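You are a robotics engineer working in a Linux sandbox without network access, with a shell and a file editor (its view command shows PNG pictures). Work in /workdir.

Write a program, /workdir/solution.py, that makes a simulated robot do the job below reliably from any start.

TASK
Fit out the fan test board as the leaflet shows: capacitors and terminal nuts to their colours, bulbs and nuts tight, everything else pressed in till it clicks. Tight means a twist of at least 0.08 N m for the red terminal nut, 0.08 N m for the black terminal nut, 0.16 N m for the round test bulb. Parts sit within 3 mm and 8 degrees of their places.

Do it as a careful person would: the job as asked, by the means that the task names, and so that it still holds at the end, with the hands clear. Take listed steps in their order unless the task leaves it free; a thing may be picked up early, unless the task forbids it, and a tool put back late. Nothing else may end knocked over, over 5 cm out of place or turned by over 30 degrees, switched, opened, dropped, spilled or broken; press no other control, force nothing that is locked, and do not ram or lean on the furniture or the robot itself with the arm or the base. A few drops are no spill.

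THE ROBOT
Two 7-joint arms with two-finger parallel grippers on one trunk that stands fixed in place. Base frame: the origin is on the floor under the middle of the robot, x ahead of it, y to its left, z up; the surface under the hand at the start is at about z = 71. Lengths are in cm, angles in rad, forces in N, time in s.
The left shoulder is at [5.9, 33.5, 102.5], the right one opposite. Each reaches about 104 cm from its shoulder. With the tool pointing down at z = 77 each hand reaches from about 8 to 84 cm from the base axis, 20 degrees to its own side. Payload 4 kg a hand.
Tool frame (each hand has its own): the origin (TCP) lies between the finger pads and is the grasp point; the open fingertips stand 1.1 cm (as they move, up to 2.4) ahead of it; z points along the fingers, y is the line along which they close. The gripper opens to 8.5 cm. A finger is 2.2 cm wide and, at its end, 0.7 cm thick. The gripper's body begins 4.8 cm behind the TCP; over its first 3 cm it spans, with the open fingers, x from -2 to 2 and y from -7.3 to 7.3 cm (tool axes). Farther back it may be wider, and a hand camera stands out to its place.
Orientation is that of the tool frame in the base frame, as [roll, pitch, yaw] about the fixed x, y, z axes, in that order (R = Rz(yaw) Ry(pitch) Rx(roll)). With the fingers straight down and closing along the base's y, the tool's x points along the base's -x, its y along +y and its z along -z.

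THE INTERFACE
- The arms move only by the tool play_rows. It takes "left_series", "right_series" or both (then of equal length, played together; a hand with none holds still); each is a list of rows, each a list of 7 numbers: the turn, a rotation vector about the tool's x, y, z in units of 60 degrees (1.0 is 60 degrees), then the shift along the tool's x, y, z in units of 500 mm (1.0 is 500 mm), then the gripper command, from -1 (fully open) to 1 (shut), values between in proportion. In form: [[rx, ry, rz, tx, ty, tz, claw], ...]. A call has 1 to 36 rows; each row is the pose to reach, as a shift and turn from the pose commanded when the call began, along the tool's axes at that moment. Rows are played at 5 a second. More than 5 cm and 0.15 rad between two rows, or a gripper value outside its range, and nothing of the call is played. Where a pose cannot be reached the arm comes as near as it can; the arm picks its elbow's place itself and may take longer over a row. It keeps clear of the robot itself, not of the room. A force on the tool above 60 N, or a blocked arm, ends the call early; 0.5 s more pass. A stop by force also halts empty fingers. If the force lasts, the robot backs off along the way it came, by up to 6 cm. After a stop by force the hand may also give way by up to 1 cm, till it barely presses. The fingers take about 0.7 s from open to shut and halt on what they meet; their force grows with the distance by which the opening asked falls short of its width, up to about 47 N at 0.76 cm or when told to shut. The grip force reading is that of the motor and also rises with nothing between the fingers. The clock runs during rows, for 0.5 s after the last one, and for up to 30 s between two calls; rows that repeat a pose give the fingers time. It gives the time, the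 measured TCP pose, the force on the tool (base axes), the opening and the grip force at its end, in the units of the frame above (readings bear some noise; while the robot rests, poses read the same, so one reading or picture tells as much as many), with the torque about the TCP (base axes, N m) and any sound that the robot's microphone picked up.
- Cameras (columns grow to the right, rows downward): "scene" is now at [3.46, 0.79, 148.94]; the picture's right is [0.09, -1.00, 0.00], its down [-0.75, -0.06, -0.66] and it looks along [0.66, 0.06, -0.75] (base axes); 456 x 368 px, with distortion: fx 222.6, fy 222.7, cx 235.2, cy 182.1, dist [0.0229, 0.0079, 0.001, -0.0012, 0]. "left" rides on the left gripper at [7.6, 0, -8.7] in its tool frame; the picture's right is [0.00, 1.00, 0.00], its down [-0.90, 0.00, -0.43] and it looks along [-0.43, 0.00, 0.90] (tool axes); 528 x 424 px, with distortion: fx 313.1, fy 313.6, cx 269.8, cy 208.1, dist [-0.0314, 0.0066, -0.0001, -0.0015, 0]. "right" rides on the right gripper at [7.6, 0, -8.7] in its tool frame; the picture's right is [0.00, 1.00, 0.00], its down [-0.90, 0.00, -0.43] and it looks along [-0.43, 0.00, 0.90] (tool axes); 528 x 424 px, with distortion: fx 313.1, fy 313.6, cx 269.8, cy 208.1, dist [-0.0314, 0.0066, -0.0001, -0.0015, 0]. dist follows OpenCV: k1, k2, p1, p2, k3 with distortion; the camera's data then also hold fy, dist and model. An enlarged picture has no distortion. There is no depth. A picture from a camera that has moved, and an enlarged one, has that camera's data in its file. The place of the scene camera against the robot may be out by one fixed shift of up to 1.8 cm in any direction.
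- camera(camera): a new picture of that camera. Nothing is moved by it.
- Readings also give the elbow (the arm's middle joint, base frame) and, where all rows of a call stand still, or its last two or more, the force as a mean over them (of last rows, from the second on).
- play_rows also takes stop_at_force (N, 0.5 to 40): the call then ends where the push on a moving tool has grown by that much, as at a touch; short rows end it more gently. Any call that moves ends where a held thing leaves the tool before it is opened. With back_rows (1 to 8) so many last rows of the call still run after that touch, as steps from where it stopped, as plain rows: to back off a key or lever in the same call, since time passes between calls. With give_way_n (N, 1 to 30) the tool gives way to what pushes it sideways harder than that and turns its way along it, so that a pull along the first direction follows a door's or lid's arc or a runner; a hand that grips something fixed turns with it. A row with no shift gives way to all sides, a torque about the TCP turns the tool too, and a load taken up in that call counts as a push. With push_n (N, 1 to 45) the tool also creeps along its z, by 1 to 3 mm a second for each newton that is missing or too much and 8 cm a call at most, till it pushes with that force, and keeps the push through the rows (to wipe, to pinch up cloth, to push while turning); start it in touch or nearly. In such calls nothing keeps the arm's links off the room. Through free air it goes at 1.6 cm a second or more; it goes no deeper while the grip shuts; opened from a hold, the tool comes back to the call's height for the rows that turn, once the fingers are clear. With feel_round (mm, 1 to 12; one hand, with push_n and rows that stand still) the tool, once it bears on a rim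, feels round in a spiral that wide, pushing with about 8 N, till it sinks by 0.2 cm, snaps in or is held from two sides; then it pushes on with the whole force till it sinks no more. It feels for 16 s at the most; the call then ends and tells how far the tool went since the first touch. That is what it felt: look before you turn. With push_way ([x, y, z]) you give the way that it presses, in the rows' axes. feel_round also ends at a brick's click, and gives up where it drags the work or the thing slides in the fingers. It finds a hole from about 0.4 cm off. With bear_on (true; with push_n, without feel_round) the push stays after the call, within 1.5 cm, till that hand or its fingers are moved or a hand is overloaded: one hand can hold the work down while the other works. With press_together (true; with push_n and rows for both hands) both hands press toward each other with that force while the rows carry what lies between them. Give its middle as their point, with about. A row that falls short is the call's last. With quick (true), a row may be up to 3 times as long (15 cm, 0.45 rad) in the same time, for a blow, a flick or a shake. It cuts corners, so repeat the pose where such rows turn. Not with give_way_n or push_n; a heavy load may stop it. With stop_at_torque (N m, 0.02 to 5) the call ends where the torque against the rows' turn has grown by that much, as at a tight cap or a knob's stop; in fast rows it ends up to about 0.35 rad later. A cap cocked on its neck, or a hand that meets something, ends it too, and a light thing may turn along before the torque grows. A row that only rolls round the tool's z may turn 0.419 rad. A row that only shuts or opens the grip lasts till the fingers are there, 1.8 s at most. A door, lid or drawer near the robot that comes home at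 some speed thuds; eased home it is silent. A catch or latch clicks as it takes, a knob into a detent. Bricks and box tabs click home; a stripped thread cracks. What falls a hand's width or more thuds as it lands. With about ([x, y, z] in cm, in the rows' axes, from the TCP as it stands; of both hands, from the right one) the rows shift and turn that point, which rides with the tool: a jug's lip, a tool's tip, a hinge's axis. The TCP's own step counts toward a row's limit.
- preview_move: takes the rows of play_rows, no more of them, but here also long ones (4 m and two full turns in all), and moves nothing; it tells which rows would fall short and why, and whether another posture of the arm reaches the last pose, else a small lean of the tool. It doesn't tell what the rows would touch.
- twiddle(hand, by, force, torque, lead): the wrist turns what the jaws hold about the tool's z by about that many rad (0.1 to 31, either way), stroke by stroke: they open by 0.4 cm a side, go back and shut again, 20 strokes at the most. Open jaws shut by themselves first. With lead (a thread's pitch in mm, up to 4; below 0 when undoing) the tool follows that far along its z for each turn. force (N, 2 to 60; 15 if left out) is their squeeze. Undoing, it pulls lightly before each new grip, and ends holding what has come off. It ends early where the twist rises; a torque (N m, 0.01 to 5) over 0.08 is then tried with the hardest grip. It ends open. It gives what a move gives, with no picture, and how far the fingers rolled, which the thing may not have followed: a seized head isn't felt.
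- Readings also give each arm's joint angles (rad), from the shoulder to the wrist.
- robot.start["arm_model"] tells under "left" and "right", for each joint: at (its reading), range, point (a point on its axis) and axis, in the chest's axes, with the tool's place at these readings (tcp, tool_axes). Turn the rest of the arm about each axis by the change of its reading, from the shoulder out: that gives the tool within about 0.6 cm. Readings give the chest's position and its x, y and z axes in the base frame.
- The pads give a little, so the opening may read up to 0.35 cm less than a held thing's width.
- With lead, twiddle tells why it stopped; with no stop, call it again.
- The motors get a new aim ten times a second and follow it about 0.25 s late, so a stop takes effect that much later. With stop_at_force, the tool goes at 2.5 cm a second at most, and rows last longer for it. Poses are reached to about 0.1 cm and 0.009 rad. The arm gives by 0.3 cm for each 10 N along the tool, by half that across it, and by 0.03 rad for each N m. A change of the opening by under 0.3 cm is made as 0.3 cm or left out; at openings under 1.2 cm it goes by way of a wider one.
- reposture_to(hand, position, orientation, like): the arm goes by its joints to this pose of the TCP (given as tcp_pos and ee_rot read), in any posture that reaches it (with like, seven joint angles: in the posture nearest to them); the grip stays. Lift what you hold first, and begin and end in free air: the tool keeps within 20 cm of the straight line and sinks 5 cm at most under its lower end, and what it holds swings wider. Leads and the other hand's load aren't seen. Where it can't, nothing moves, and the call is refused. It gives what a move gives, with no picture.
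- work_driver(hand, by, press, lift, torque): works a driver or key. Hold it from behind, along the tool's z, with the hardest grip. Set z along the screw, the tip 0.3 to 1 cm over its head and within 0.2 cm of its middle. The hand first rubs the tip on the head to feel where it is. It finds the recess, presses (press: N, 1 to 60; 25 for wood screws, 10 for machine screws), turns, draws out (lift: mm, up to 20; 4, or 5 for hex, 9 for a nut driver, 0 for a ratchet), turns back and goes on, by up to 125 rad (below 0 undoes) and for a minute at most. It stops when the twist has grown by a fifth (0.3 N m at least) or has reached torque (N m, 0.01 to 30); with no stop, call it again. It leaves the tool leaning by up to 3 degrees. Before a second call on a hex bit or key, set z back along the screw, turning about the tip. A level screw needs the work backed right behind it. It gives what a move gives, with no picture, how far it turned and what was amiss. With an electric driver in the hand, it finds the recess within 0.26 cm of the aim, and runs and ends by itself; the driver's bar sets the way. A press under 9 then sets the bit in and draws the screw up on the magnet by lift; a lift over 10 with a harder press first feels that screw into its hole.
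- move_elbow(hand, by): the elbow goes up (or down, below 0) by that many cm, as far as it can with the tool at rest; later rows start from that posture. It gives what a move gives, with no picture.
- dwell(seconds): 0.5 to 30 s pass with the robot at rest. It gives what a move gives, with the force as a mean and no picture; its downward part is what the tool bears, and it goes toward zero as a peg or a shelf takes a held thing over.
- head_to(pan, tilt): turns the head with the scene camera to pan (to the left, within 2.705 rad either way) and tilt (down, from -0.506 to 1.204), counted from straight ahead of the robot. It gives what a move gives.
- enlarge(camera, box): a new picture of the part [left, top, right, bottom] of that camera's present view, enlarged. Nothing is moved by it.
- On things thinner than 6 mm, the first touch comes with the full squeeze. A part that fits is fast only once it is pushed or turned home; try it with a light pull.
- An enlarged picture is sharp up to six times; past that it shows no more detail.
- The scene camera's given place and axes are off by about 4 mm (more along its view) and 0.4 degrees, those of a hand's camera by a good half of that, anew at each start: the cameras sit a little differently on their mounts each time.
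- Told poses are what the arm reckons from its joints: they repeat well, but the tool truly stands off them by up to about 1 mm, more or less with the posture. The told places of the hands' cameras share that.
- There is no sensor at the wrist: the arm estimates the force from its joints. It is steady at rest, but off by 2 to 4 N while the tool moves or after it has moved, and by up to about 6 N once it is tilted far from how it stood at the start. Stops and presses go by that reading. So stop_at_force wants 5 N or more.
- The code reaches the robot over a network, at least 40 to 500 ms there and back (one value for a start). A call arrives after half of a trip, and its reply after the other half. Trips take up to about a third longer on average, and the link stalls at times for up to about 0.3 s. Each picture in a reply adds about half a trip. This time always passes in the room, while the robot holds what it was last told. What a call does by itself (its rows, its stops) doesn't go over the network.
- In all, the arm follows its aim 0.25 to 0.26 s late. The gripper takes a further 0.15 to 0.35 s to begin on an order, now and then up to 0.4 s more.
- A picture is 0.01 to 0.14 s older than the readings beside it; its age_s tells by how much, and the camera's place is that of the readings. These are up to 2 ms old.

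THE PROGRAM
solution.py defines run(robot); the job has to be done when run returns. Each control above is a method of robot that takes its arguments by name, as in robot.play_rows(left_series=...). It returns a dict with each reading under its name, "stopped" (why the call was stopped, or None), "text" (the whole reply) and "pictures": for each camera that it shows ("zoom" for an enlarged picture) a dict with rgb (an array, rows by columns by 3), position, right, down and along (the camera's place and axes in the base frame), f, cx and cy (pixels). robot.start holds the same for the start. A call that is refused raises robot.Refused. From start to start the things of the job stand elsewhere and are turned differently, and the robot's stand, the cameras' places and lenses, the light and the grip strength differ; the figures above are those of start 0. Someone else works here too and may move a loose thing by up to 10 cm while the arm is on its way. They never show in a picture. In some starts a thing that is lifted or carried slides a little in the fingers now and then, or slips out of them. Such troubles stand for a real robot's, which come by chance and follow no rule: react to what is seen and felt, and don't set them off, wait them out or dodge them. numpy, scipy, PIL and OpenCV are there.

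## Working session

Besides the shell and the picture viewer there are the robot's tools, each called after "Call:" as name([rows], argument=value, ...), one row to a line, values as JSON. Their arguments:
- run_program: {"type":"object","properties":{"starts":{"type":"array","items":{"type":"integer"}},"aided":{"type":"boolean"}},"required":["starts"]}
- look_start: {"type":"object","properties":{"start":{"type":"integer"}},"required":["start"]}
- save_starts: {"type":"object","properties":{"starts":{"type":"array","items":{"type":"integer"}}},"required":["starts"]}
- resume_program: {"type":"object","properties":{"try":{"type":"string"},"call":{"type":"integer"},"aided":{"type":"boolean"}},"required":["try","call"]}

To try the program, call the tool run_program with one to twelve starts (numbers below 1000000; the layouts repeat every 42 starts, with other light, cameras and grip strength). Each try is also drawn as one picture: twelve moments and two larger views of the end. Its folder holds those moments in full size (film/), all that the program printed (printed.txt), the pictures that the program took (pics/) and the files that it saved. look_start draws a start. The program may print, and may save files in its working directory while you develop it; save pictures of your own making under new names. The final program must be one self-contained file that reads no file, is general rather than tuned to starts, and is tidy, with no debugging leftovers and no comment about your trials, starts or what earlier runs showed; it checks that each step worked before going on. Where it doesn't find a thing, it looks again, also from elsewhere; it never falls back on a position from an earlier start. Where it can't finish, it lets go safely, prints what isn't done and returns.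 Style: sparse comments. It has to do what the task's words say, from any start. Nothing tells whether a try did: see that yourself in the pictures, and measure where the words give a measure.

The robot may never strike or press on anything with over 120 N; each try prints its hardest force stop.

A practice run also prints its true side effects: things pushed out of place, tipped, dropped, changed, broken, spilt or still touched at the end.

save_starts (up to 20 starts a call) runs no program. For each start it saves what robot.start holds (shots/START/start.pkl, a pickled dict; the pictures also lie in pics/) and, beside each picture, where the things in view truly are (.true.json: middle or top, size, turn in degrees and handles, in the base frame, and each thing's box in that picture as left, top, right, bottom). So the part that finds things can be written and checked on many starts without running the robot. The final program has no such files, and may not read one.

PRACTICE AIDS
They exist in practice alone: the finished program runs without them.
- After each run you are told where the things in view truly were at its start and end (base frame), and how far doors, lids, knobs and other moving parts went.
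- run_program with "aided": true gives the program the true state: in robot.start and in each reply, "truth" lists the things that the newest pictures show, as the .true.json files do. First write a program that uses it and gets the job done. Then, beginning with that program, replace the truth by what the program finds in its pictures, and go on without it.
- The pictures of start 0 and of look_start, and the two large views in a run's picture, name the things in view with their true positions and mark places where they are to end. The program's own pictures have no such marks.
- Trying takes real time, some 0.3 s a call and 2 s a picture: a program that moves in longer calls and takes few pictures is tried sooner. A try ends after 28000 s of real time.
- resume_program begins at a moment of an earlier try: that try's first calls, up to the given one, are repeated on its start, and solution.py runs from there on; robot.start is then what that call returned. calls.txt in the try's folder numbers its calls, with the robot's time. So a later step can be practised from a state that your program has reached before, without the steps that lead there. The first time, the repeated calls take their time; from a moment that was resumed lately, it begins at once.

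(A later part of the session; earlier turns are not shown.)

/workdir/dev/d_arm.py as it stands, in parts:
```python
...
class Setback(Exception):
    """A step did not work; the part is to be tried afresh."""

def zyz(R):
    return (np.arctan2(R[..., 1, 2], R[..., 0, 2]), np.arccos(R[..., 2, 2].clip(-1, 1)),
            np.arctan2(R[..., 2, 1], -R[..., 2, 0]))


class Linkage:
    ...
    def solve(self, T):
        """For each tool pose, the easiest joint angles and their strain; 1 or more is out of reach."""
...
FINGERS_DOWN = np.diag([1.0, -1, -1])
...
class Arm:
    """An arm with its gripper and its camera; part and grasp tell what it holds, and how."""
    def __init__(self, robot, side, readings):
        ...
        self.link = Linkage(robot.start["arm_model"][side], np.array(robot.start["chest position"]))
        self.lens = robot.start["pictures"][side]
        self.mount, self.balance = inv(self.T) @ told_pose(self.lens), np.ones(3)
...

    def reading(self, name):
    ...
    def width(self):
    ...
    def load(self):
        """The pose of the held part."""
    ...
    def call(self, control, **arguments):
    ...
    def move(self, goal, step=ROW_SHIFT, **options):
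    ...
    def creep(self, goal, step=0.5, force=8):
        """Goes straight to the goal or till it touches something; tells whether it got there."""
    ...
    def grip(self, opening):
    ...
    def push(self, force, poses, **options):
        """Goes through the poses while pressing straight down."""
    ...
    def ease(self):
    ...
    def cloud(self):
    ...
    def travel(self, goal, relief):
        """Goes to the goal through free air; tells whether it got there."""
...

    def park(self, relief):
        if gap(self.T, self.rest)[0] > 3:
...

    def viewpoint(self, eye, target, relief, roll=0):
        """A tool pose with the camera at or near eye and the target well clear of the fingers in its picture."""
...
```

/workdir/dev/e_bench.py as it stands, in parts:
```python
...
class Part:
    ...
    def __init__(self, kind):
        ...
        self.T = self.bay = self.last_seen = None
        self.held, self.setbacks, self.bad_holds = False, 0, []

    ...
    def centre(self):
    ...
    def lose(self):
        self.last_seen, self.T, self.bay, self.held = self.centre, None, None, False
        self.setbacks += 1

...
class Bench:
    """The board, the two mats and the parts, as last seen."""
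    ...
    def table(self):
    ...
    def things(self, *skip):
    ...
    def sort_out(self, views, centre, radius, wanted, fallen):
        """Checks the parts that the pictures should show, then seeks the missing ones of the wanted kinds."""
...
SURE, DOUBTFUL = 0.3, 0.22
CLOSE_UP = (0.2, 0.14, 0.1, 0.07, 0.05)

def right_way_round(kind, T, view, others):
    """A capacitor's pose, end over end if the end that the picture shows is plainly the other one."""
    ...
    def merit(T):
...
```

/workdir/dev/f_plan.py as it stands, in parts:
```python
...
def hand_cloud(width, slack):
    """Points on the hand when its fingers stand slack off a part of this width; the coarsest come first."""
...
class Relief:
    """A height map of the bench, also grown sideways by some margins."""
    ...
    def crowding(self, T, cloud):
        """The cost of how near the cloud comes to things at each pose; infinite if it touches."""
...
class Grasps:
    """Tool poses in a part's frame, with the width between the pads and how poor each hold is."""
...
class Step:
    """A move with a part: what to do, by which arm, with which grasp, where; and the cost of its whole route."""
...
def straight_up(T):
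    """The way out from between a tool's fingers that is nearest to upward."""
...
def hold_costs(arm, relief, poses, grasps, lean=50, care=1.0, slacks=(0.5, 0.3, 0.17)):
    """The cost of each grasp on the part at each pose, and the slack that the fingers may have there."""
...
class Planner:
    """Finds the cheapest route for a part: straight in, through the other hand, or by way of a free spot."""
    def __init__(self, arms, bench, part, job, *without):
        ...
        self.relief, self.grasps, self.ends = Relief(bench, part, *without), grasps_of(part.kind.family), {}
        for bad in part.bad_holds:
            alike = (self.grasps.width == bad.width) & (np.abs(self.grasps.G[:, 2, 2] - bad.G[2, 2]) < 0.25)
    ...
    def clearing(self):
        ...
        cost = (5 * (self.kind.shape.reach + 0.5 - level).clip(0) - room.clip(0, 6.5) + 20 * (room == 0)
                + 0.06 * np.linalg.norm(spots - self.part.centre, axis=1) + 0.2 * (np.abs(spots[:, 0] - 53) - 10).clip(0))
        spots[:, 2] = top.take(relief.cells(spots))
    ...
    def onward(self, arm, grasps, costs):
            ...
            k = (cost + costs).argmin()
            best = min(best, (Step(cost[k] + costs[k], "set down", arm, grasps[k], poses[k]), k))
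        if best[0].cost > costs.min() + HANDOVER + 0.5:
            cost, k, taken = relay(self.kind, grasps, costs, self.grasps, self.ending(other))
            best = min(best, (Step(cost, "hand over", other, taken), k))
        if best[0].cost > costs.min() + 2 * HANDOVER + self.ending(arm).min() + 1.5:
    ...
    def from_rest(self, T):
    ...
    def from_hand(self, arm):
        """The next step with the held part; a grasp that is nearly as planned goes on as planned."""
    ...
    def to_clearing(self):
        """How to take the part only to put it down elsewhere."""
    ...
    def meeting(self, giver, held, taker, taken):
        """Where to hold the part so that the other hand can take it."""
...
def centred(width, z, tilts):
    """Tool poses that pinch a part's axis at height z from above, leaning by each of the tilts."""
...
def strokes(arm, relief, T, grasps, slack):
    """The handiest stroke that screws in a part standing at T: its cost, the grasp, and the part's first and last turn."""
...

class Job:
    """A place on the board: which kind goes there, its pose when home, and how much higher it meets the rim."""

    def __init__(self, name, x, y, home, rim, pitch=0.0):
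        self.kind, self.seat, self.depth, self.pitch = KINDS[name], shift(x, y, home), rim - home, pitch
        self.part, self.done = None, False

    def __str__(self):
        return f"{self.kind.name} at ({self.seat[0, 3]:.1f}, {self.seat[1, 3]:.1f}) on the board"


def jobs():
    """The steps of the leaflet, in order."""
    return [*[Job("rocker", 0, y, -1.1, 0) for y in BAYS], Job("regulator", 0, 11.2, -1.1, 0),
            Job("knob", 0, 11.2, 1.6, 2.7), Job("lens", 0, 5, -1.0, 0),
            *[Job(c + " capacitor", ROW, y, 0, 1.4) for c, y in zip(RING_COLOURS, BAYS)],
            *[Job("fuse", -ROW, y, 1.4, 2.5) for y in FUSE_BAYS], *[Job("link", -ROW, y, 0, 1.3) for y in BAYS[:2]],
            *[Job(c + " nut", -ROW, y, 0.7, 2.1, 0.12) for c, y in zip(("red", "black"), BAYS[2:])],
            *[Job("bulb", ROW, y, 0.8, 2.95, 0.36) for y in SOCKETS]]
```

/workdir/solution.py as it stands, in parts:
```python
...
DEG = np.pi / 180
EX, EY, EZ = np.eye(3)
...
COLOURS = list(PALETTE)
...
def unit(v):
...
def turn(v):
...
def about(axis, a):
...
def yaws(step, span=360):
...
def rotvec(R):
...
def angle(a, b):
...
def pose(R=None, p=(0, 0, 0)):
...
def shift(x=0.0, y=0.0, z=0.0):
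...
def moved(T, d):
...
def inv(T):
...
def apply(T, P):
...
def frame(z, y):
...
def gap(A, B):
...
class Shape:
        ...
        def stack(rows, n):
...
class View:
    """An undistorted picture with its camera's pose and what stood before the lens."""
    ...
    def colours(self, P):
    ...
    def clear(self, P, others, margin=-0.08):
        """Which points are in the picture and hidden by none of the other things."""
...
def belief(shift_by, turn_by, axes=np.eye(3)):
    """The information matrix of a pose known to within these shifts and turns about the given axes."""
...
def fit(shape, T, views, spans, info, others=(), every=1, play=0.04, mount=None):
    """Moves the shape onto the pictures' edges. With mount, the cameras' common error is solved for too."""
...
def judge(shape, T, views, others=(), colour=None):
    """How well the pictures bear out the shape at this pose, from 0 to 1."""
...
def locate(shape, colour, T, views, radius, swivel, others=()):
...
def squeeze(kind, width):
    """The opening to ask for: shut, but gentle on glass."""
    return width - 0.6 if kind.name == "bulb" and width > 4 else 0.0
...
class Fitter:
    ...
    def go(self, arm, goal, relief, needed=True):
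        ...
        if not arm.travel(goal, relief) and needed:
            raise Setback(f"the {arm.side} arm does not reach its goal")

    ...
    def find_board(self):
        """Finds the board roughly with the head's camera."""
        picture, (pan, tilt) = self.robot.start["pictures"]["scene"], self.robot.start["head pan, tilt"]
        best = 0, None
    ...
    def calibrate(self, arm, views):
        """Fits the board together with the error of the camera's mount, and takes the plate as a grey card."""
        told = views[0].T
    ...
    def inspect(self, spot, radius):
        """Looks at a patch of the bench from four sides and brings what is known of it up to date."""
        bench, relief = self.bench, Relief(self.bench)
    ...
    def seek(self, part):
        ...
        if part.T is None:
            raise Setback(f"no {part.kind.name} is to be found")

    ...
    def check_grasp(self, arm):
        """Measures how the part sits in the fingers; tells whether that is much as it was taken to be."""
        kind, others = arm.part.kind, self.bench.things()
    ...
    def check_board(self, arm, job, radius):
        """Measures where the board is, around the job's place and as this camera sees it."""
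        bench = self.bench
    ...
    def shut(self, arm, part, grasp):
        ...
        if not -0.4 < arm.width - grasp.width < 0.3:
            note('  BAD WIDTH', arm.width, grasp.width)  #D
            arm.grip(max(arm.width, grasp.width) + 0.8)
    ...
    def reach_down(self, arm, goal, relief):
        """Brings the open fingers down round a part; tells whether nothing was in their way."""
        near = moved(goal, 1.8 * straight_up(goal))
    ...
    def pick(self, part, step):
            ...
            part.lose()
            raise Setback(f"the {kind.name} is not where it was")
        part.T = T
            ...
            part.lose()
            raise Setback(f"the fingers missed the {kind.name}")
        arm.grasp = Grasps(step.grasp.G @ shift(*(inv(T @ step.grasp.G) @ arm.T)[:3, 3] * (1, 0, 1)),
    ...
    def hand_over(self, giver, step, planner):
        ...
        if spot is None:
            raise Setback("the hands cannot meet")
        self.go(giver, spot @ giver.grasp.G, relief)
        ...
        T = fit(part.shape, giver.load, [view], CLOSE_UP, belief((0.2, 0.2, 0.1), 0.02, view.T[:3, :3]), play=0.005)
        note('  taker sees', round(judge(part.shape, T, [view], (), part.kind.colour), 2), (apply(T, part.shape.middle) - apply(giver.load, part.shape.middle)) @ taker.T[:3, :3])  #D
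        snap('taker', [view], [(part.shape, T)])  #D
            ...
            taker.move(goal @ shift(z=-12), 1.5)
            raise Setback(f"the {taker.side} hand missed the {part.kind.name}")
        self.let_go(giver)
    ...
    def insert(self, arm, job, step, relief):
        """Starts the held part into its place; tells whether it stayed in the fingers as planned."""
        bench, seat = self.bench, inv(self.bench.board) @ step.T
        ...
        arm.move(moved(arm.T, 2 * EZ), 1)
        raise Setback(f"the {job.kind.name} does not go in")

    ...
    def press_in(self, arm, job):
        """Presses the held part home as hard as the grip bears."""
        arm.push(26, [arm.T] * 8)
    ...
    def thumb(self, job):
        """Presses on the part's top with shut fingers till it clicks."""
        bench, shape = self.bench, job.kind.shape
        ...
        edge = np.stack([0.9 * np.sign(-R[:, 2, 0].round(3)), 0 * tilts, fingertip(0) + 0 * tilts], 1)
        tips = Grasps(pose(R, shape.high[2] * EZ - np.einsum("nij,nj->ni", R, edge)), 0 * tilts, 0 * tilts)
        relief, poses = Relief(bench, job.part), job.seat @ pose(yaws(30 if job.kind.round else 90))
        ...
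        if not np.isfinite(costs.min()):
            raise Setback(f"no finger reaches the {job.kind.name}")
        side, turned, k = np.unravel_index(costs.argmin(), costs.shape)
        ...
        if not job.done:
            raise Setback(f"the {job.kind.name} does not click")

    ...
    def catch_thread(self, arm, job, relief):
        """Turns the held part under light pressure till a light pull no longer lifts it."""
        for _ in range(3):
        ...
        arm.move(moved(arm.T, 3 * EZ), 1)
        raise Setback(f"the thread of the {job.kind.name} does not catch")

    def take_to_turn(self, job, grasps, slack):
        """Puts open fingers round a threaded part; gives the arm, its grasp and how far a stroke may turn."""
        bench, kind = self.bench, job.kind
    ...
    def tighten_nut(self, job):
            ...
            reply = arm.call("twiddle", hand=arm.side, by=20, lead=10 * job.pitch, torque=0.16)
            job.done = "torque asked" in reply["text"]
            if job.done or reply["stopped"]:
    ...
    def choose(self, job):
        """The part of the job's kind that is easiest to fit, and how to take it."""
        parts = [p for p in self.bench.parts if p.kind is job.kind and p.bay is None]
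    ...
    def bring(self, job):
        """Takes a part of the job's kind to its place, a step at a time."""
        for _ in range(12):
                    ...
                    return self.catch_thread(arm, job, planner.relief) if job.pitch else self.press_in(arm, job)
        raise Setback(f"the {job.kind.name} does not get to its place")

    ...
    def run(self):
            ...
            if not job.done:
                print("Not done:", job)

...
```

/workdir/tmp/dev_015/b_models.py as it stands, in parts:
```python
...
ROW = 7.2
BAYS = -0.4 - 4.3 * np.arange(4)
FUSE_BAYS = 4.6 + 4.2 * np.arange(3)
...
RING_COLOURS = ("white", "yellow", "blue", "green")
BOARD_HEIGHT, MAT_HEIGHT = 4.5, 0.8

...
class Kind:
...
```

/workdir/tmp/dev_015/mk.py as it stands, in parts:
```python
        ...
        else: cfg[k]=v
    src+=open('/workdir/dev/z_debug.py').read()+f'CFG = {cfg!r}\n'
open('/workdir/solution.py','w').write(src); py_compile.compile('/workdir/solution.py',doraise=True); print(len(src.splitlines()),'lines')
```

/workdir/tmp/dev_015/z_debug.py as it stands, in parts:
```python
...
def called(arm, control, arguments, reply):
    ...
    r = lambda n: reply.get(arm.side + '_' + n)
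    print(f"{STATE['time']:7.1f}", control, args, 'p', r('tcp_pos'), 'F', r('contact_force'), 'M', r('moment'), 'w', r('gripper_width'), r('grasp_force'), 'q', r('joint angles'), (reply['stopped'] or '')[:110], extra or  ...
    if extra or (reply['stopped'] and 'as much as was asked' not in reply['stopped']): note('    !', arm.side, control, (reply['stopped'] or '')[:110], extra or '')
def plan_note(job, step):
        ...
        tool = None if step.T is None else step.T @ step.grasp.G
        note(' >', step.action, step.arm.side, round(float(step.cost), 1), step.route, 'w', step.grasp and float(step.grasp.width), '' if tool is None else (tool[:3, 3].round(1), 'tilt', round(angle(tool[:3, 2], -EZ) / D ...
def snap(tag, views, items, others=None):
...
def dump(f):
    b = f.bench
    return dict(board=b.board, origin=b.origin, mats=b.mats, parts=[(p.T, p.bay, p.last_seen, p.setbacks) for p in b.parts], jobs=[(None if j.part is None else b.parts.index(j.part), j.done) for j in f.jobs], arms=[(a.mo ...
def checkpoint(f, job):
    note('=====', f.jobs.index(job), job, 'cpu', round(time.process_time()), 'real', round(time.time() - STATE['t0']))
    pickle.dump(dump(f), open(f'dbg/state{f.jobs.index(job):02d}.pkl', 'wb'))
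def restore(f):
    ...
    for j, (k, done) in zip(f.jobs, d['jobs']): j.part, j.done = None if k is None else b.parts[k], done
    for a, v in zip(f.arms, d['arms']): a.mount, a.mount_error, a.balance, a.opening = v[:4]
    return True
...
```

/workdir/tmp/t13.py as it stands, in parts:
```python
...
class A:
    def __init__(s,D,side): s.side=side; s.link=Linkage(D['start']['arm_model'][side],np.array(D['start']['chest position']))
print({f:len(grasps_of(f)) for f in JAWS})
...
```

```bash
cd /workdir && python3 - <<'EOF'
s=open('dev/e_bench.py').read()
a=s.index('def right_way_round(')
s=s[:a]+'''def merit(kind, T, view, others):
    """Ranks poses of a part in one close picture: by how well they fit and by how much they explain."""
    score, amount = evidence(kind.shape, T, [view], others, kind.colour, 0.5)
    return score * amount ** 0.5


def right_way_round(kind, T, view, others):
    """The pose, turned end over end if the picture plainly shows the part that way."""
    length = {"capacitor": 4.6, "rocker": 2.6}.get(kind.family, 0)
    facing = max(unit(view.eye - apply(T, z * EZ)) @ T[:3, 2] * out for z, out in ((0, -1), (length, 1)))
    if not length or kind.round and facing < 0.3:
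        return T
    flipped = T @ pose(about(EY, np.pi), length * EZ)
    flipped = fit(kind.shape, flipped, [view], (0.5, 0.35) + CLOSE_UP, belief(0.2, 0.02), others, play=0.005)
    return flipped if merit(kind, flipped, view, others) > 1.3 * merit(kind, T, view, others) + 0.3 else T


def fit_held(kind, believed, tool, width, view, others, margin):
    """The pose of a held part: as believed, unless one that has slid in the fingers fits better by the margin."""
    shape, axes, across = kind.shape, tool[:3, :3], 0.15 if kind.name == "bulb" else 0.015
    tight = belief((0.1, 0.06, 0.15), (across, max(across, 0.025), across), axes)
    loose = belief((0.4, 0.06, 0.4), (across, 0.25, across), axes)
    stayed = fit(shape, believed, [view], CLOSE_UP, tight, others, play=0.005)
    if kind.round:
        stayed = right_way_round(kind, stayed, view, others)

    def rank(T):
        return merit(kind, T, view, others) / (1 + 0.2 * kind.differ(T, stayed)[1])

    pivot = tool @ shift(z=fingertip(width) - 0.6)
    tries = [pivot @ pose(about(EY, a * DEG), (x, 0, z)) @ inv(pivot) @ stayed
             for a in (0, -15, 15, -32, 32, -55, 55) for x, z in ((0, 0), (0, 0.6), (0.6, 0), (-0.6, 0), (0, -0.6))]
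    tries = sorted((fit(shape, T, [view], (0.45, 0.3, 0.2), loose, others, 2, 0.005) for T in tries), key=rank)
    slid = max((fit(shape, T, [view], CLOSE_UP, loose, others, play=0.005) for T in tries[-5:]), key=rank)
    RATIO[:] = [rank(slid) / (rank(stayed) + 1e-9)]  #D
    return slid if rank(slid) > margin * rank(stayed) else stayed


RATIO = []  #D
'''
open('dev/e_bench.py','w').write(s)
s=open('dev/b_models.py').read()
s=s.replace("BOARD_HEIGHT, MAT_HEIGHT = 4.5, 0.8","TABLE_HEIGHT, BOARD_HEIGHT, MAT_HEIGHT = 71.0, 4.5, 0.8")
open('dev/b_models.py','w').write(s)
s=open('dev/f_plan.py').read()
a=s.index('class Job:')
s=s[:a]+'''class Job:
    """A place on the board and its kind of part. The heights are those of the part's foot: when it is home,
    when it meets the rim, and how far below that it has surely entered."""

    def __init__(self, name, x, y, home, rim, entry, pitch=0.0):
        self.kind, self.seat, self.pitch = KINDS[name], shift(x, y, home), pitch
        self.depth, self.entry = rim - home, entry
        self.part, self.done = None, False

    def __str__(self):
        return f"{self.kind.name} at ({self.seat[0, 3]:.1f}, {self.seat[1, 3]:.1f}) on the board"


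def jobs():
    """The steps of the leaflet, in order."""
    return [*[Job("rocker", 0, y, -1.1, 0, 0.3) for y in BAYS],
            Job("regulator", 0, 11.2, -1.1, 0, 0.3),
            Job("knob", 0, 11.2, 1.6, 2.7, 0.5),
            Job("lens", 0, 5, -1.0, 0, 0.45),
            *[Job(c + " capacitor", ROW, y, 0, 1.4, 0.5) for c, y in zip(RING_COLOURS, BAYS)],
            *[Job("fuse", -ROW, y, 1.4, 2.5, 0.3) for y in FUSE_BAYS],
            *[Job("link", -ROW, y, 0, 1.3, 0.5) for y in BAYS[:2]],
            *[Job(c + " nut", -ROW, y, 0.7, 2.1, 0.55, 0.12) for c, y in zip(("red", "black"), BAYS[2:])],
            *[Job("bulb", ROW, y, 0.8, 2.95, 0.7, 0.36) for y in SOCKETS]]
'''
open('dev/f_plan.py','w').write(s)
s=open('dev/z_debug.py').read()
s=s.replace("step.route, ","").replace("(a.mount, a.mount_error, a.balance, a.opening, {k: v for k, v in a.lens.items() if k != 'rgb'})","(a.mount, a.balance, a.opening, a.lens | dict(rgb=a.lens['rgb'].shape))").replace("a.mount, a.mount_error, a.balance, a.opening = v[:4]","a.mount, a.balance, a.opening = v[:3]")
open('dev/z_debug.py','w').write(s)
EOF
cat > dev/g_job.py <<'EOF'


# ---------------------------------------------------------------- the job

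# Per side, from the board's middle: where the camera stands, what it looks at, and how the hand is turned.
SURVEY = {"right": [((-20, -30, 32), (-9, -30), 0), ((-4, -42, 32), (-7, -32), 0), ((3, -40, 32), (11, -32), 0),
                    ((-8, -32, 32), (11, -30), 0), ((1, -20, 32), (10, -28), 0), ((1, -26, 32), (-7, -28), 0),
                    ((-12, -12, 32), (-11, -18), 0), ((-8, -8, 32), (0, 0), 70), ((-3, -2, 19), (-1, -6), 85),
                    ((-8, -2, 32), (0, 0), -70), ((-3, -8, 19), (-1, -4), -85)],
          "left": [((-20, 30, 32), (-9, 30), 0), ((-4, 42, 32), (-7, 32), 0), ((-4, 38, 32), (6, 32), 0),
                   ((2, 22, 32), (5, 30), 0), ((1, 26, 32), (-7, 28), 0), ((-10, 24, 32), (4, 30), 0),
                   ((-12, 12, 32), (-11, 18), 0), ((-8, 8, 32), (0, 0), -70), ((-3, -2, 19), (-1, 2), -85),
                   ((-8, 2, 32), (0, 0), 70), ((-3, 4, 19), (-1, 0), 85)]}
STOCK = {"right": list(KINDS)[:8], "left": list(KINDS)[8:]}


def squeeze(kind, width):
    """The opening to ask for: shut, but gentle on glass."""
    return width - 0.6 if kind.name == "bulb" and width > 4 else 0.0


def on_table(T):
    """The board's pose, level and standing on the table."""
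    return pose(frame(EZ, T[:3, 1]), (*T[:2, 3], TABLE_HEIGHT + BOARD_HEIGHT))


def swivel(T, axis, by, sink=0.0, step=0.12):
    """Poses that turn the tool clockwise about an upright axis and lower it by sink."""
    n, pivot = int(abs(by) / step) + 1, pose(None, axis)
    return [pivot @ pose(about(EZ, -by * k / n), -EZ * sink * k / n) @ inv(pivot) @ T for k in range(1, n + 1)]


class Fitter:
    def __init__(self, robot):
        readings = dict(robot.start)
        self.robot, self.jobs = robot, jobs()
        self.arms = [Arm(robot, side, readings) for side in ("left", "right")]
        self.bench = Bench([job.kind.name for job in self.jobs])

    def other(self, arm):
        return self.arms[self.arms[0] is arm]

    def go(self, arm, goal, relief, opening=None, needed=True):
        """Takes an arm to the goal, with the other one out of its way unless that holds a part."""
        if not self.other(arm).part:
            self.other(arm).park(relief)
        if opening is not None:
            arm.rise(relief)
            arm.opening = opening
        if not arm.travel(goal, relief) and needed:
            raise Setback(f"the {arm.side} arm does not reach its goal")

    def view_from(self, arm, eye, target, relief, roll=0):
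        self.go(arm, arm.viewpoint(eye, target, relief, roll), relief, needed=False)
        return arm.view()

    # ------------------------------------------------------------ finding things

    def find_board(self):
        """Finds the board roughly with the head's camera."""
        picture, (pan, tilt) = self.robot.start["pictures"]["scene"], self.robot.start["head pan, tilt"]
        best = 0, None
        for aside in (0, 0.3, -0.3, 0.6, -0.6):
            found = locate(BOARD, "plate", on_table(shift(62, 0)), [View(picture)], 24, 12)
            best = max(best, found, key=lambda f: f[0])
            note('board', found[0], found[1][:3, 3])  #D
            if best[0] > 0.15:
                break
            for arm in self.arms:
                arm.move(moved(arm.T, arm.rest[:3, 3] - arm.T[:3, 3]))
            self.robot.head_to(pan=pan + aside, tilt=tilt)
            picture = self.robot.camera(camera="scene")["pictures"]["scene"]
        if best[0] < 0.08:
            raise Setback("the board is not to be found")
        self.bench.board = self.bench.origin = on_table(best[1])

    def calibrate(self, arm, views):
        """Fits the board together with the error of the camera's mount, and takes the plate as a grey card."""
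        before = views[0].T
        board = locate(BOARD, "plate", self.bench.board, [views[k] for k in (6, 7, 9)], 4, 6)[1]
        for spans in ((0.8, 0.6, 0.45, 0.3), (0.3, 0.2, 0.15, 0.1)):
            board = fit(BOARD, on_table(board), views, spans, belief((1, 1, 0.02), (0.001, 0.001, 0.1)), every=2,
                        mount=belief(0.3, 0.004))
        arm.mount = arm.mount @ inv(before) @ views[0].T
        plate = apply(board, BOARD.skin[BOARD.skin[:, 6] == COLOURS.index("plate"), :3])
        light = np.log(np.vstack([v.colours(plate[v.clear(plate, [])]) for v in views]) + 1)
        arm.balance = np.exp((-0.045, 0, 0.043) - np.median(light - light.mean(1, keepdims=True), 0))
        for view in views:
            view.rgb *= np.float32(arm.balance)
        self.bench.board = self.bench.origin = on_table(board)
        note('calib', arm.side, (inv(before) @ views[0].T)[:3, 3], rotvec((inv(before) @ views[0].T)[:3, :3]) / DEG, board[:3, 3], eul(board), judge(BOARD, board, views))  #D

    def survey(self, arm):
        bench, relief = self.bench, Relief(self.bench)
        views = [self.view_from(arm, apply(bench.origin, np.array(eye)),
                                apply(bench.origin, np.array([*target, -BOARD_HEIGHT])), relief, roll)
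                 for eye, target, roll in SURVEY[arm.side]]
        self.calibrate(arm, views)
        beside = bench.origin @ shift(-6.3, 30.5 * arm.link.side, MAT_HEIGHT - BOARD_HEIGHT)
        bench.mats[arm.side] = locate(MATS[arm.side], "mat", beside, views[:6], 6, 12, [(BOARD, bench.board)])[1]
        bench.sort_out(views, bench.origin[:3, 3] + (0, 24 * arm.link.side, 0), 26, STOCK[arm.side], False)
        note('found', *[f'{p.kind.name[:5]}{p.centre.round(1)}{p.score:.2f}' if p.T is not None else p.kind.name + ' MISSING' for p in bench.parts if p.kind.name in STOCK[arm.side]])  #D
        snap('survey', views[:7], bench.things())  #D

    def take_stock(self):
        if restore(self): return  #D
        self.find_board()
        for arm in reversed(self.arms):
            self.survey(arm)

    def inspect(self, spot, radius):
        """Looks at a patch of the bench from four sides and brings what is known of it up to date."""
        bench, relief = self.bench, Relief(self.bench)
        spot = np.array([*spot[:2], bench.table])
        arm = self.arms[int(spot[1] < 0)]
        arm.rise(relief)
        arm.opening = 8.5
        views = [self.view_from(arm, spot + (x, y, 22 + radius), spot, relief)
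                 for x, y in ((-13, 0), (-3, -10), (4, 0), (-3, 10))]
        bench.sort_out(views, spot, radius, KINDS, True)
        note('inspect', spot, 'missing', [p.kind.name for p in bench.parts if p.T is None and p.bay is None])  #D
        snap('inspect', views, bench.things())  #D

    def seek(self, part):
        """Looks for a missing part all over the bench, first where it is likeliest."""
        near = part.last_seen
        if near is None:
            near = apply(self.bench.origin, np.array([0, 28 if part.kind.name in STOCK["left"] else -28, 0]))
        spots = [apply(self.bench.origin, np.array([x, y, 0])) for x in (-11, 7) for y in (-38, -19, 0, 19, 38)]
        for spot in sorted(spots, key=lambda s: np.linalg.norm(s - near)):
            self.inspect(spot, 13)
            if any(p.kind is part.kind for p in self.bench.loose()):
                return
        raise Missing(f"no {part.kind.name} is to be found")

    def check_grasp(self, arm, margin=1.3):
        """Measures how the part sits in the fingers; tells whether that is much as it was taken to be."""
        kind, others, believed = arm.part.kind, self.bench.things(), arm.load
        view = arm.view(apply(believed, kind.shape.middle), kind.shape.reach + 0.7)
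        T = fit_held(kind, believed, arm.T, arm.width, view, others, margin)
        score = judge(kind.shape, T, [view], others, kind.colour)
        note('  in hand', score, RATIO[0], (apply(T, kind.shape.middle) - apply(believed, kind.shape.middle)) @ arm.T[:3, :3], (rotvec(T[:3, :3] @ believed[:3, :3].T) @ arm.T[:3, :3] / DEG).round(1))  #D
        snap('hand', [view], [(kind.shape, T)], others)  #D
        if score < 0.12:
            return True
        arm.grasp = Grasps(inv(T) @ arm.T, arm.grasp.width, arm.grasp.flaw)
        return np.all(np.less(kind.differ(believed, T), (0.3, 0.1)))

    def check_board(self, arm, job, radius):
        """Measures where the board is, around the job's place and as this camera sees it."""
        bench = self.bench
        held = [(arm.part.shape, arm.load)] if arm.part else []
        view = arm.view(apply(bench.board @ job.seat, job.depth * EZ), radius, held)
        others = bench.things()[1:]
        board = fit(BOARD, on_table(bench.board), [view], (0.7, 0.5, 0.35) * (radius > 5) + CLOSE_UP,
                    belief((1, 1, 0.04), (0.002, 0.002, 0.02)), others, play=0.005)
        score = judge(BOARD, board, [view], others)
        note('  board', score, (board @ job.seat - bench.board @ job.seat)[:3, 3], eul(board)[2])  #D
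        snap('board', [view], [(BOARD, board), *held], others)  #D
        if score > 0.15:
            bench.board = board
        elif radius > 5:
            self.find_board_again(arm)

    def find_board_again(self, arm):
        bench, relief, before = self.bench, Relief(self.bench), self.bench.board
        views = [self.view_from(arm, before[:3, 3] + (-8, y, 36), before[:3, 3], relief) for y in (-6, 6)]
        score, board = locate(BOARD, "plate", on_table(before), views, 13, 30, bench.things()[1:])
        note('  board again', score, board[:3, 3], eul(board))  #D
        if score > 0.15:
            bench.board = on_table(board)
        raise Setback("the board was not where it had been")

    def check_seat(self, arm, job):
        """Makes sure that a part left in its place stands there; gives how far it is from home."""
        bench, kind, part = self.bench, job.kind, job.part
        self.check_board(arm, job, 8)
        home, others = bench.board @ job.seat, bench.things(part)
        view = arm.view(apply(home, kind.shape.middle), kind.shape.reach + 1.5)
        T = max((fit(kind.shape, moved(home, z * EZ), [view], (0.3,) + CLOSE_UP, belief((0.04, 0.04, 0.5), 0.02), others,
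                     play=0.005) for z in np.arange(0, job.depth + 0.1, 0.4)), key=lambda T: merit(kind, T, view, others))
        score = judge(kind.shape, T, [view], others, kind.colour)
        note('  STANDS', kind.name, score, (inv(home) @ T)[:3, 3], eul(T))  #D
        snap('stands', [view], [(kind.shape, T)], others)  #D
        if score < 0.1:
            part.T, job.part = T, None
            part.lose()
            raise Setback(f"the {kind.name} is not in its place")
        return float(np.clip((inv(home) @ T)[2, 3], 0, job.depth))

    # ------------------------------------------------------------ moving parts

    def shut(self, arm, part, grasp):
        """Closes the fingers on a part; tells whether they found its width."""
        arm.grip(squeeze(part.kind, grasp.width))
        if not -0.4 < arm.width - grasp.width < 0.3:
            note('  BAD WIDTH', arm.width, grasp.width)  #D
            arm.grip(max(arm.width, grasp.width) + 0.6)
            part.bad_holds.append(grasp)
            return False
        arm.part, arm.grasp, arm.planned, part.held = part, grasp, grasp, True
        return True

    def let_go(self, arm, slack=0.4):
        arm.part = None
        arm.grip(arm.width + 2 * slack)

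    def draw_out(self, arm):
        arm.move(moved(arm.T, 2.2 * straight_up(arm.T)), 0.6)

    def reach_down(self, arm, goal, relief):
        """Brings the open fingers down round a part; tells whether nothing was in their way."""
        near = moved(goal, 1.8 * straight_up(goal))
        self.go(arm, moved(near, EZ * max(0.8, relief.lift(near, arm.cloud(), 0.7))), relief)
        return arm.creep(near) and arm.creep(goal, 0.3)

    def pick(self, part, step):
        """Takes a part, unless a close look shows it so far off that the step has to be planned anew."""
        arm, kind, relief, others = step.arm, part.kind, Relief(self.bench), self.bench.things(part)
        opening, watch = step.grasp.width + 2 * step.slack, step.T @ step.grasp.G @ shift(z=-5.5)
        self.go(arm, moved(watch, EZ * relief.lift(watch, hand_cloud(float(step.grasp.width), 0.5))), relief, opening)
        view = arm.view(part.centre, kind.shape.reach + 2)
        T = fit(kind.shape, step.T, [view], (0.45, 0.35, 0.3) + CLOSE_UP, belief((0.5, 0.5, 0.07), (0.07, 0.07, 0.3)),
                others, play=0.005)
        T = right_way_round(kind, T, view, others)
        note('  sees', judge(kind.shape, T, [view], others, kind.colour), np.round(kind.differ(step.T, T), 2))  #D
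        snap('pick', [view], [(kind.shape, T)], others)  #D
        if judge(kind.shape, T, [view], others, kind.colour) < max(0.1, DOUBTFUL / (1 + part.setbacks)):
            part.lose()
            raise Setback(f"the {kind.name} is not where it was")
        part.T = T
        if np.any(np.greater(kind.differ(step.T, T), np.array([0.35, 0.12]) * (0.3 + 1.4 * step.slack))):
            return
        if not (self.reach_down(arm, T @ step.grasp.G, relief) and self.shut(arm, part, step.grasp)):
            self.draw_out(arm)
            part.bad_holds.append(step.grasp)
            part.lose()
            raise Setback(f"the fingers missed the {kind.name}")
        arm.grasp = Grasps(step.grasp.G @ shift(*(inv(T @ step.grasp.G) @ arm.T)[:3, 3] * (1, 0, 1)),
                           step.grasp.width, step.grasp.flaw)
        self.draw_out(arm)
        arm.rise(Relief(self.bench))
        self.check_grasp(arm)

    def hand_over(self, giver, step, planner):
        taker, part, relief = step.arm, giver.part, planner.relief
        spot = planner.meeting(giver, giver.grasp, taker, step.grasp)
        if spot is None:
            part.bad_holds.append(step.grasp)
            raise Setback("the hands cannot meet")
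        self.go(giver, spot @ giver.grasp.G, relief)
        if not self.check_grasp(giver):
            return
        self.go(taker, giver.load @ step.grasp.G @ shift(z=-13), relief, step.grasp.width + 0.9)
        taker.move(giver.load @ step.grasp.G @ shift(z=-5), 2, stop_at_force=10)
        view = taker.view(apply(giver.load, part.shape.middle), part.shape.reach + 1.5, [giver.blind])
        T = fit(part.shape, giver.load, [view], (0.3,) + CLOSE_UP, belief((0.15, 0.15, 0.07), 0.015, view.T[:3, :3]),
                play=0.005)
        note('  taker sees', judge(part.shape, T, [view], (), part.kind.colour), (apply(T, part.shape.middle) - apply(giver.load, part.shape.middle)) @ taker.T[:3, :3])  #D
        snap('taker', [view], [(part.shape, T)])  #D
        goal = (T if judge(part.shape, T, [view], (), part.kind.colour) > 0.2 else giver.load) @ step.grasp.G
        if not (taker.creep(goal @ shift(z=-2)) and taker.creep(goal, 0.3) and self.shut(taker, part, step.grasp)):
            taker.move(goal @ shift(z=-12), 1.5)
            taker.park(relief)
            part.bad_holds.append(step.grasp)
            raise Setback(f"the {taker.side} hand missed the {part.kind.name}")
        self.let_go(giver)
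        giver.move(giver.T @ shift(z=-10), 1.2)
        giver.park(relief)
        self.check_grasp(taker)

    def set_down(self, arm, step, relief):
        part = arm.part
        self.go(arm, moved(step.T @ arm.grasp.G, 2.5 * EZ), relief)
        self.check_grasp(arm)
        if arm.creep(moved(step.T @ arm.grasp.G, 0.5 * EZ)):
            arm.creep(moved(step.T @ arm.grasp.G, -0.6 * EZ), 0.12, 6)
        part.T, part.held = moved(arm.load, EZ * (step.T - arm.load)[2, 3]), False
        self.let_go(arm, 0.5)
        self.draw_out(arm)

    def put_aside(self, arm):
        """Puts the held part down out of the way: in a proper rest if it can, else just as it hangs."""
        part = arm.part
        planner = Planner(self.arms, self.bench, part, None)
        step = planner.aside(arm, arm.grasp)
        plan_note(None, step)  #D
        if step.action:
            return self.set_down(arm, step, planner.relief)
        goal = pose(FINGERS_DOWN, planner.clearing)
        self.go(arm, moved(goal, EZ * planner.relief.lift(goal, arm.cloud())), planner.relief)
        arm.creep(goal, 0.2, 6)
        part.T = arm.load
        part.lose()
        self.let_go(arm, 0.8)
        self.draw_out(arm)

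    def nudge(self, part, planner):
        arm, start, way = planner.nudge()
        if arm is None:
            raise Setback(f"there is no way to take the {part.kind.name}")
        note(' > nudge', arm.side, start[:3, 3], way)  #D
        relief = Relief(self.bench)
        self.go(arm, moved(start, EZ * relief.lift(start, hand_cloud(0, 0.0))), relief, 0.0)
        if arm.creep(start, 0.3):
            arm.creep(moved(start, way), 0.2, 10)
            arm.move(moved(arm.T, -0.4 * unit(way)))
        part.T = moved(part.T, way)
        part.lose()

    # ------------------------------------------------------------ fitting parts

    def height(self, arm, job):
        """How far the held part's foot is above the rim of its place."""
        return (inv(self.bench.board @ job.seat) @ arm.load)[2, 3] - job.depth

    def insert(self, arm, job, step, relief):
        """Starts the held part into its place; tells whether it stayed in the fingers as planned."""
        bench, seat = self.bench, inv(self.bench.board) @ step.T

        def over(height):
            return bench.board @ shift(z=job.depth + height) @ seat @ arm.grasp.G

        self.go(arm, over(2.5 + relief.lift(over(2.5), arm.cloud(), 0.7)), relief)
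        if not self.check_grasp(arm):
            return False
        self.check_board(arm, job, 8)
        for attempt in range(3):
            if not arm.creep(over(0.8)):
                break
            if not self.check_grasp(arm, 1.03 if attempt else 1.3):
                arm.rise(relief)
                return False
            self.check_board(arm, job, 4.5)
            arm.move(over(0.45))
            arm.move(over(0.25))
            note('  aim', (arm.T - over(0.25))[:3, 3], gap(arm.T, over(0.25))[1] / DEG)  #D
            arm.creep(over(-job.depth - 0.2), 0.12)
            note('  TOUCH', job.kind.name, self.height(arm, job), 'of', job.depth, (arm.T - over(0))[:2, 3])  #D
            if self.height(arm, job) > -job.entry:
                arm.push(10, [arm.T] * 5, feel_round=3 + attempt)
                arm.ease()
                note('  FELT', self.height(arm, job), (arm.T - over(0))[:2, 3])  #D
            if self.height(arm, job) < -job.entry:
                return True
            arm.move(moved(arm.T, 0.5 * EZ))
        raise Setback(f"the {job.kind.name} does not go in")

    def leave_in_place(self, arm, job):
        job.part = arm.part
        job.part.held, job.part.bay = False, job.seat
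        self.let_go(arm, 0.35)
        self.draw_out(arm)

    def press_in(self, arm, job):
        """Presses the held part home as hard as the grip bears."""
        if not arm.clicked:
            arm.push(26, [arm.T] * 8)
            note('  PUSHED', job.kind.name, (inv(self.bench.board @ job.seat) @ arm.load)[:3, 3], arm.clicked)  #D
            arm.ease()
        if not arm.clicked:
            self.check_grasp(arm)
            if self.height(arm, job) > -job.entry or angle(arm.load[:3, 2], EZ) > 10 * DEG:
                raise Setback(f"the {job.kind.name} slid in the fingers")
        job.done = arm.clicked
        self.leave_in_place(arm, job)

    def thumb(self, job):
        """Presses on the part's top with shut fingers till it clicks."""
        bench, shape = self.bench, job.kind.shape
        tilts = np.array([0, 15, -15, 30, -30])
        R = about(EY, tilts * DEG) @ FINGERS_DOWN
        edge = np.stack([0.9 * np.sign(-R[:, 2, 0].round(3)), 0 * tilts, fingertip(0) + 0 * tilts], 1)
        tips = Grasps(pose(R, shape.high[2] * EZ - np.einsum("nij,nj->ni", R, edge)), 0 * tilts, 0 * tilts)
        relief, poses = Relief(bench, job.part), job.seat @ pose(yaws(30 if job.kind.round else 90))
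        costs = np.array([hold_costs(arm, relief, bench.board @ poses, tips, 47, 2.0, (0.0,))[0] for arm in self.arms])
        costs += [[[0.003 * gap(arm.T, bench.board @ job.seat)[0] + 0.1 * gap(arm.T, bench.board @ T @ tips.G[0])[1]]
                   for T in poses] for arm in self.arms]
        if not np.isfinite(costs.min()):
            raise Setback(f"no finger reaches the {job.kind.name}")
        side, turned, k = np.unravel_index(costs.argmin(), costs.shape)
        arm, home = self.arms[side], poses[turned] @ tips.G[k]
        self.go(arm, bench.board @ shift(z=job.depth + 4) @ home, Relief(bench), 4.0)
        proud = self.check_seat(arm, job)
        arm.opening, arm.clicked = 0.0, False
        arm.creep(bench.board @ shift(z=proud + 0.6) @ home)
        arm.creep(bench.board @ shift(z=-0.5) @ home, 0.2)
        for force in (35, 45):
            if not arm.clicked:
                arm.push(force, [arm.T] * 8)
                note('  THUMB', job.kind.name, arm.side, tilts[k], force, (inv(bench.board) @ arm.T - home)[:3, 3], arm.clicked, arm.reading('contact_force'))  #D
        arm.ease()
        arm.opening = 0.0
        arm.move(bench.board @ shift(z=job.depth + 4) @ home, 1.5)
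        if not arm.clicked:
            arm.grip(4.0)
            if self.check_seat(arm, job) > 0.12:
                raise Setback(f"the {job.kind.name} does not click")
        job.done = True

    def catch_thread(self, arm, job, relief):
        """Turns the held part under light pressure till a light pull no longer lifts it."""
        for _ in range(3):
            start = arm.T
            ahead = np.array(swivel(start, arm.load[:3, 3], 2.2))
            free = np.isfinite(relief.crowding(ahead, hand_cloud(float(arm.grasp.width), 0.35)))
            ahead = list(ahead[:max(4, np.argmin([*(free & (arm.link.solve(ahead)[1] < 0.9)), False]))])
            arm.push(7, ahead)
            arm.ease()
            low = arm.T[2, 3]
            arm.move(moved(arm.T, 0.5 * EZ), 0.15)
            note('  THREAD', len(ahead) * 0.12, 'sank', start[2, 3] - low, 'rose', arm.T[2, 3] - low, arm.reading('contact_force'))  #D
            if arm.T[2, 3] - low < 0.2:
                arm.move(moved(arm.T, -0.4 * EZ), 0.2)
                return self.leave_in_place(arm, job)
            arm.move(moved(start, 0.3 * EZ))
            arm.creep(moved(start, -0.3 * EZ), 0.12)
        raise Setback(f"the thread of the {job.kind.name} does not catch")

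    def take_to_turn(self, job, grasps, slack):
        """Puts open fingers round a threaded part; gives the arm, its grasp and how far a stroke may turn."""
        bench, relief = self.bench, Relief(self.bench, job.part)
        plans = [(*strokes(arm, relief, bench.board @ job.seat, grasps, slack), arm) for arm in self.arms]
        cost, grasp, first, last, arm = min(plans, key=lambda plan: plan[0] + 0.003 * gap(plan[4].T, bench.board)[0])
        if grasp is None:
            raise Setback(f"no hand can turn the {job.kind.name}")
        relief, hold = Relief(bench), job.seat @ pose(about(EZ, first)) @ grasp.G
        self.go(arm, bench.board @ shift(z=5) @ hold, relief, grasp.width + 2 * slack)
        proud = self.check_seat(arm, job)
        note('  turn', arm.side, first, last, cost, round(angle(hold[:3, 2], -EZ) / DEG))  #D
        if not self.reach_down(arm, bench.board @ shift(z=proud) @ hold, relief):
            raise Setback(f"the fingers do not get round the {job.kind.name}")
        return arm, grasp, first - last

    def check_tight(self, arm, job, tight):
        """Lets go of a threaded part and makes sure that it has come tight all the way down."""
        arm.move(moved(arm.T, 5 * EZ), 1)
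        if self.check_seat(arm, job) > 0.28 or not tight:
            raise Setback(f"the {job.kind.name} is not tight")
        job.done = True

    def tighten_nut(self, job):
        arm, _, _ = self.take_to_turn(job, centred(2.44, 1.55, [0]), 0.5)
        for _ in range(6):
            reply = arm.call("twiddle", hand=arm.side, by=20, lead=10 * job.pitch, torque=0.16)
            note('  TWIDDLE', reply['text'][:300].replace('\n', ' '), arm.T[2, 3])  #D
            tight = "torque asked" in reply["text"]
            if tight or reply["stopped"]:
                break
        arm.opening = arm.width
        self.check_tight(arm, job, tight)

    def tighten_bulb(self, job):
        arm, grasp, sweep = self.take_to_turn(job, centred(4.5, 5.35, [0, 15, -15, 30, -30, 45, -45]), 0.4)
        axis, start, turned, stops = (self.bench.board @ job.seat)[:3, 3], arm.T, 0.0, 0
        while stops < 2 and turned < 30:
            arm.grip(squeeze(job.kind, grasp.width))
            before = arm.T
            why = arm.play(swivel(before, axis, sweep, sweep / (2 * np.pi) * job.pitch), stop_at_torque=0.35)
            done = (-rotvec(arm.T[:3, :3] @ before[:3, :3].T)[2] + 0.3) % (2 * np.pi) - 0.3
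            turned, stops = turned + max(done, 0.5), stops + 1 if why and done < 0.6 else 0
            note('  STROKE', done, turned, arm.T[2, 3], arm.reading('moment'), arm.reading('contact_force'), arm.reading('grasp_force'))  #D
            arm.grip(grasp.width + 0.8)
            if stops < 2:
                arm.play(swivel(arm.T, axis, -done) + [moved(start, EZ * (arm.T - start)[2, 3])])
        self.check_tight(arm, job, stops >= 2)

    # ------------------------------------------------------------ the order of work

    def choose(self, job):
        """The part of the job's kind that is easiest to fit, and how to take it."""
        bench = self.bench
        for part in bench.parts:
            if part.T is None and part.astray:
                part.astray = False
                self.inspect(part.last_seen, 13)
        if not any(p.kind is job.kind for p in bench.loose()):
            self.seek(next(p for p in bench.parts if p.kind is job.kind and p.bay is None))
        plans = [(p, Planner(self.arms, bench, p, job).from_rest(p.T)) for p in bench.loose() if p.kind is job.kind]
        return min(plans, key=lambda plan: plan[1].cost + plan[0].setbacks)

    def make_room(self, part, step, job):
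        """For a part that is hard to take: what to move to a clearing first, if that is the better way."""
        shifted = Planner(self.arms, self.bench, part, job).to_clearing()
        ways = [(step.cost, part, step), (shifted.cost + 4.5, part, shifted)]
        for near in self.bench.loose():
            if near is not part and np.linalg.norm(near.centre - part.centre) < 8:
                shifted = Planner(self.arms, self.bench, near, job).to_clearing()
                freed = Planner(self.arms, self.bench, part, job, near).from_rest(part.T)
                ways.append((shifted.cost + freed.cost + 1.5, near, shifted))
        note('  ways', [(round(float(c), 1), p.kind.name) for c, p, _ in ways])  #D
        return min(ways, key=lambda way: way[0])[1:]

    def fetch(self, job):
        part, step = self.choose(job)
        if step.cost > 6.5:
            part, step = self.make_room(part, step, job)
        plan_note(job, step)  #D
        if not step.action:
            return self.nudge(part, Planner(self.arms, self.bench, part, job))
        self.pick(part, step)
        if step.action == "shift" and part.held:
            self.put_aside(step.arm)

    def bring(self, job):
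        """Takes a part of the job's kind to its place, a step at a time."""
        for _ in range(12):
            arm = next((arm for arm in self.arms if arm.part), None)
            if arm is None:
                self.fetch(job)
                continue
            planner = Planner(self.arms, self.bench, arm.part, job)
            step = planner.from_hand(arm) if arm.part.kind is job.kind else Step()
            plan_note(job, step)  #D
            arm.clicked = False
            if not step.action:
                arm.part.bad_holds.append(arm.grasp)
                self.put_aside(arm)
            elif step.action == "hand over":
                self.hand_over(arm, step, planner)
            elif step.action == "set down":
                self.set_down(arm, step, planner.relief)
            elif self.insert(arm, job, step, planner.relief):
                return self.catch_thread(arm, job, planner.relief) if job.pitch else self.press_in(arm, job)
        raise Setback(f"the {job.kind.name} does not get to its place")

    def recover(self, job, afresh):
        """Gives up a part that has slipped out and gets the hands clear; afresh also puts a held part down."""
        for arm in self.arms:
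            part, arm.part = arm.part, None
            if part:
                arm.grip(arm.opening)
                foot = (inv(self.bench.board @ job.seat) @ arm.load)[:3, 3]
                if arm.pinches:
                    arm.part = part
                elif part.kind is job.kind and np.hypot(*foot[:2]) < 0.6 and foot[2] < job.depth + 1:
                    job.part, part.bay, part.held = part, job.seat, False
                else:
                    part.T = arm.load
                    part.lose()
            arm.rise(Relief(self.bench))
        for arm in self.arms:
            if arm.part and afresh:
                part = arm.part
                part.bad_holds.append(arm.grasp)
                self.put_aside(arm)
                if part.T is not None:
                    part.lose()

    def work(self, job):
        checkpoint(self, job)  #D
        finish = {"nut": self.tighten_nut, "bulb": self.tighten_bulb}.get(job.kind.family, self.thumb)
        for attempt in range(8):
            try:
                if job.part is None:
                    self.bring(job)
                if not job.done:
                    finish(job)
                return
            except Missing as setback:
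                return print(setback)
            except Setback as setback:
                note('SETBACK', setback)  #D
                with contextlib.suppress(Setback):
                    self.recover(job, attempt % 2 == 1)

    def run(self):
        self.take_stock()
        for job in self.jobs:
            if skip(job): continue  #D
            self.work(job)
        checkpoint(self, None)  #D
        for arm in self.arms:
            arm.park(Relief(self.bench))
        for job in self.jobs:
            if not job.done:
                print("Not done:", job)


def run(robot):
    begin(robot)  #D
    Fitter(robot).run()
EOF
python3 - <<'EOF'
def sub(p,pairs):
    s=open(p).read()
    for a,b in pairs:
        assert s.count(a)==1,(p,s.count(a),a)
        s=s.replace(a,b)
    open(p,'w').write(s)
sub('/workdir/dev/d_arm.py',[('''

def zyz(R):''','''

class Missing(Setback):
    """A part is nowhere to be seen."""


def zyz(R):'''),
('''    def park(self, relief):''','''    def rise(self, relief):
        """Goes straight up till the hand and its load are above whatever is near."""
        lift = relief.lift(self.T, self.cloud(), 0.5)
        if lift > 0.2:
            self.move(moved(self.T, EZ * lift), 1.5)

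    def park(self, relief):''')])
sub('/workdir/dev/e_bench.py',[("self.held, self.setbacks, self.bad_holds = False, 0, []","self.held, self.astray, self.setbacks, self.bad_holds = False, False, 0, []"),
("        self.last_seen, self.T, self.bay, self.held = self.centre, None, None, False\n        self.setbacks += 1","        self.last_seen, self.T, self.bay = self.centre, None, None\n        self.held, self.astray, self.setbacks = False, True, self.setbacks + 1")])
sub('/workdir/dev/f_plan.py',[("np.linalg.norm(spots - self.part.centre, axis=1)","np.linalg.norm(spots - self.here, axis=1)"),
("        for bad in part.bad_holds:","        self.here = next((arm.T for arm in arms if arm.part is part), part.T)[:3, 3]\n        for bad in part.bad_holds:")])
sub('/workdir/dev/z_debug.py',[("note('=====', f.jobs.index(job), job,","k = (f.jobs + [None]).index(job)\n    note('=====', k, job,"),("{f.jobs.index(job):02d}","{k:02d}"),
("    if extra or (reply['stopped'] and 'as much as was asked' not in reply['stopped']): note(","    if (extra and extra != {'heard': 'snap'} and 'sank and bears' not in str(reply['stopped'])) or (reply['stopped'] and not any(w in reply['stopped'] for w in ('as much as was asked', 'sank and bears'))): note(")])
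EOF
sed -i 's/def __init__(s,D,side): s.side=side;/def __init__(s,D,side): s.part=None; s.side=side;/' tmp/t10.py tmp/t13.py; python3 dev/mk.py; python3 -m pyflakes solution.py 2>&1 | head
```

```text
2283 lines
python3.13: No module named pyflakes
```

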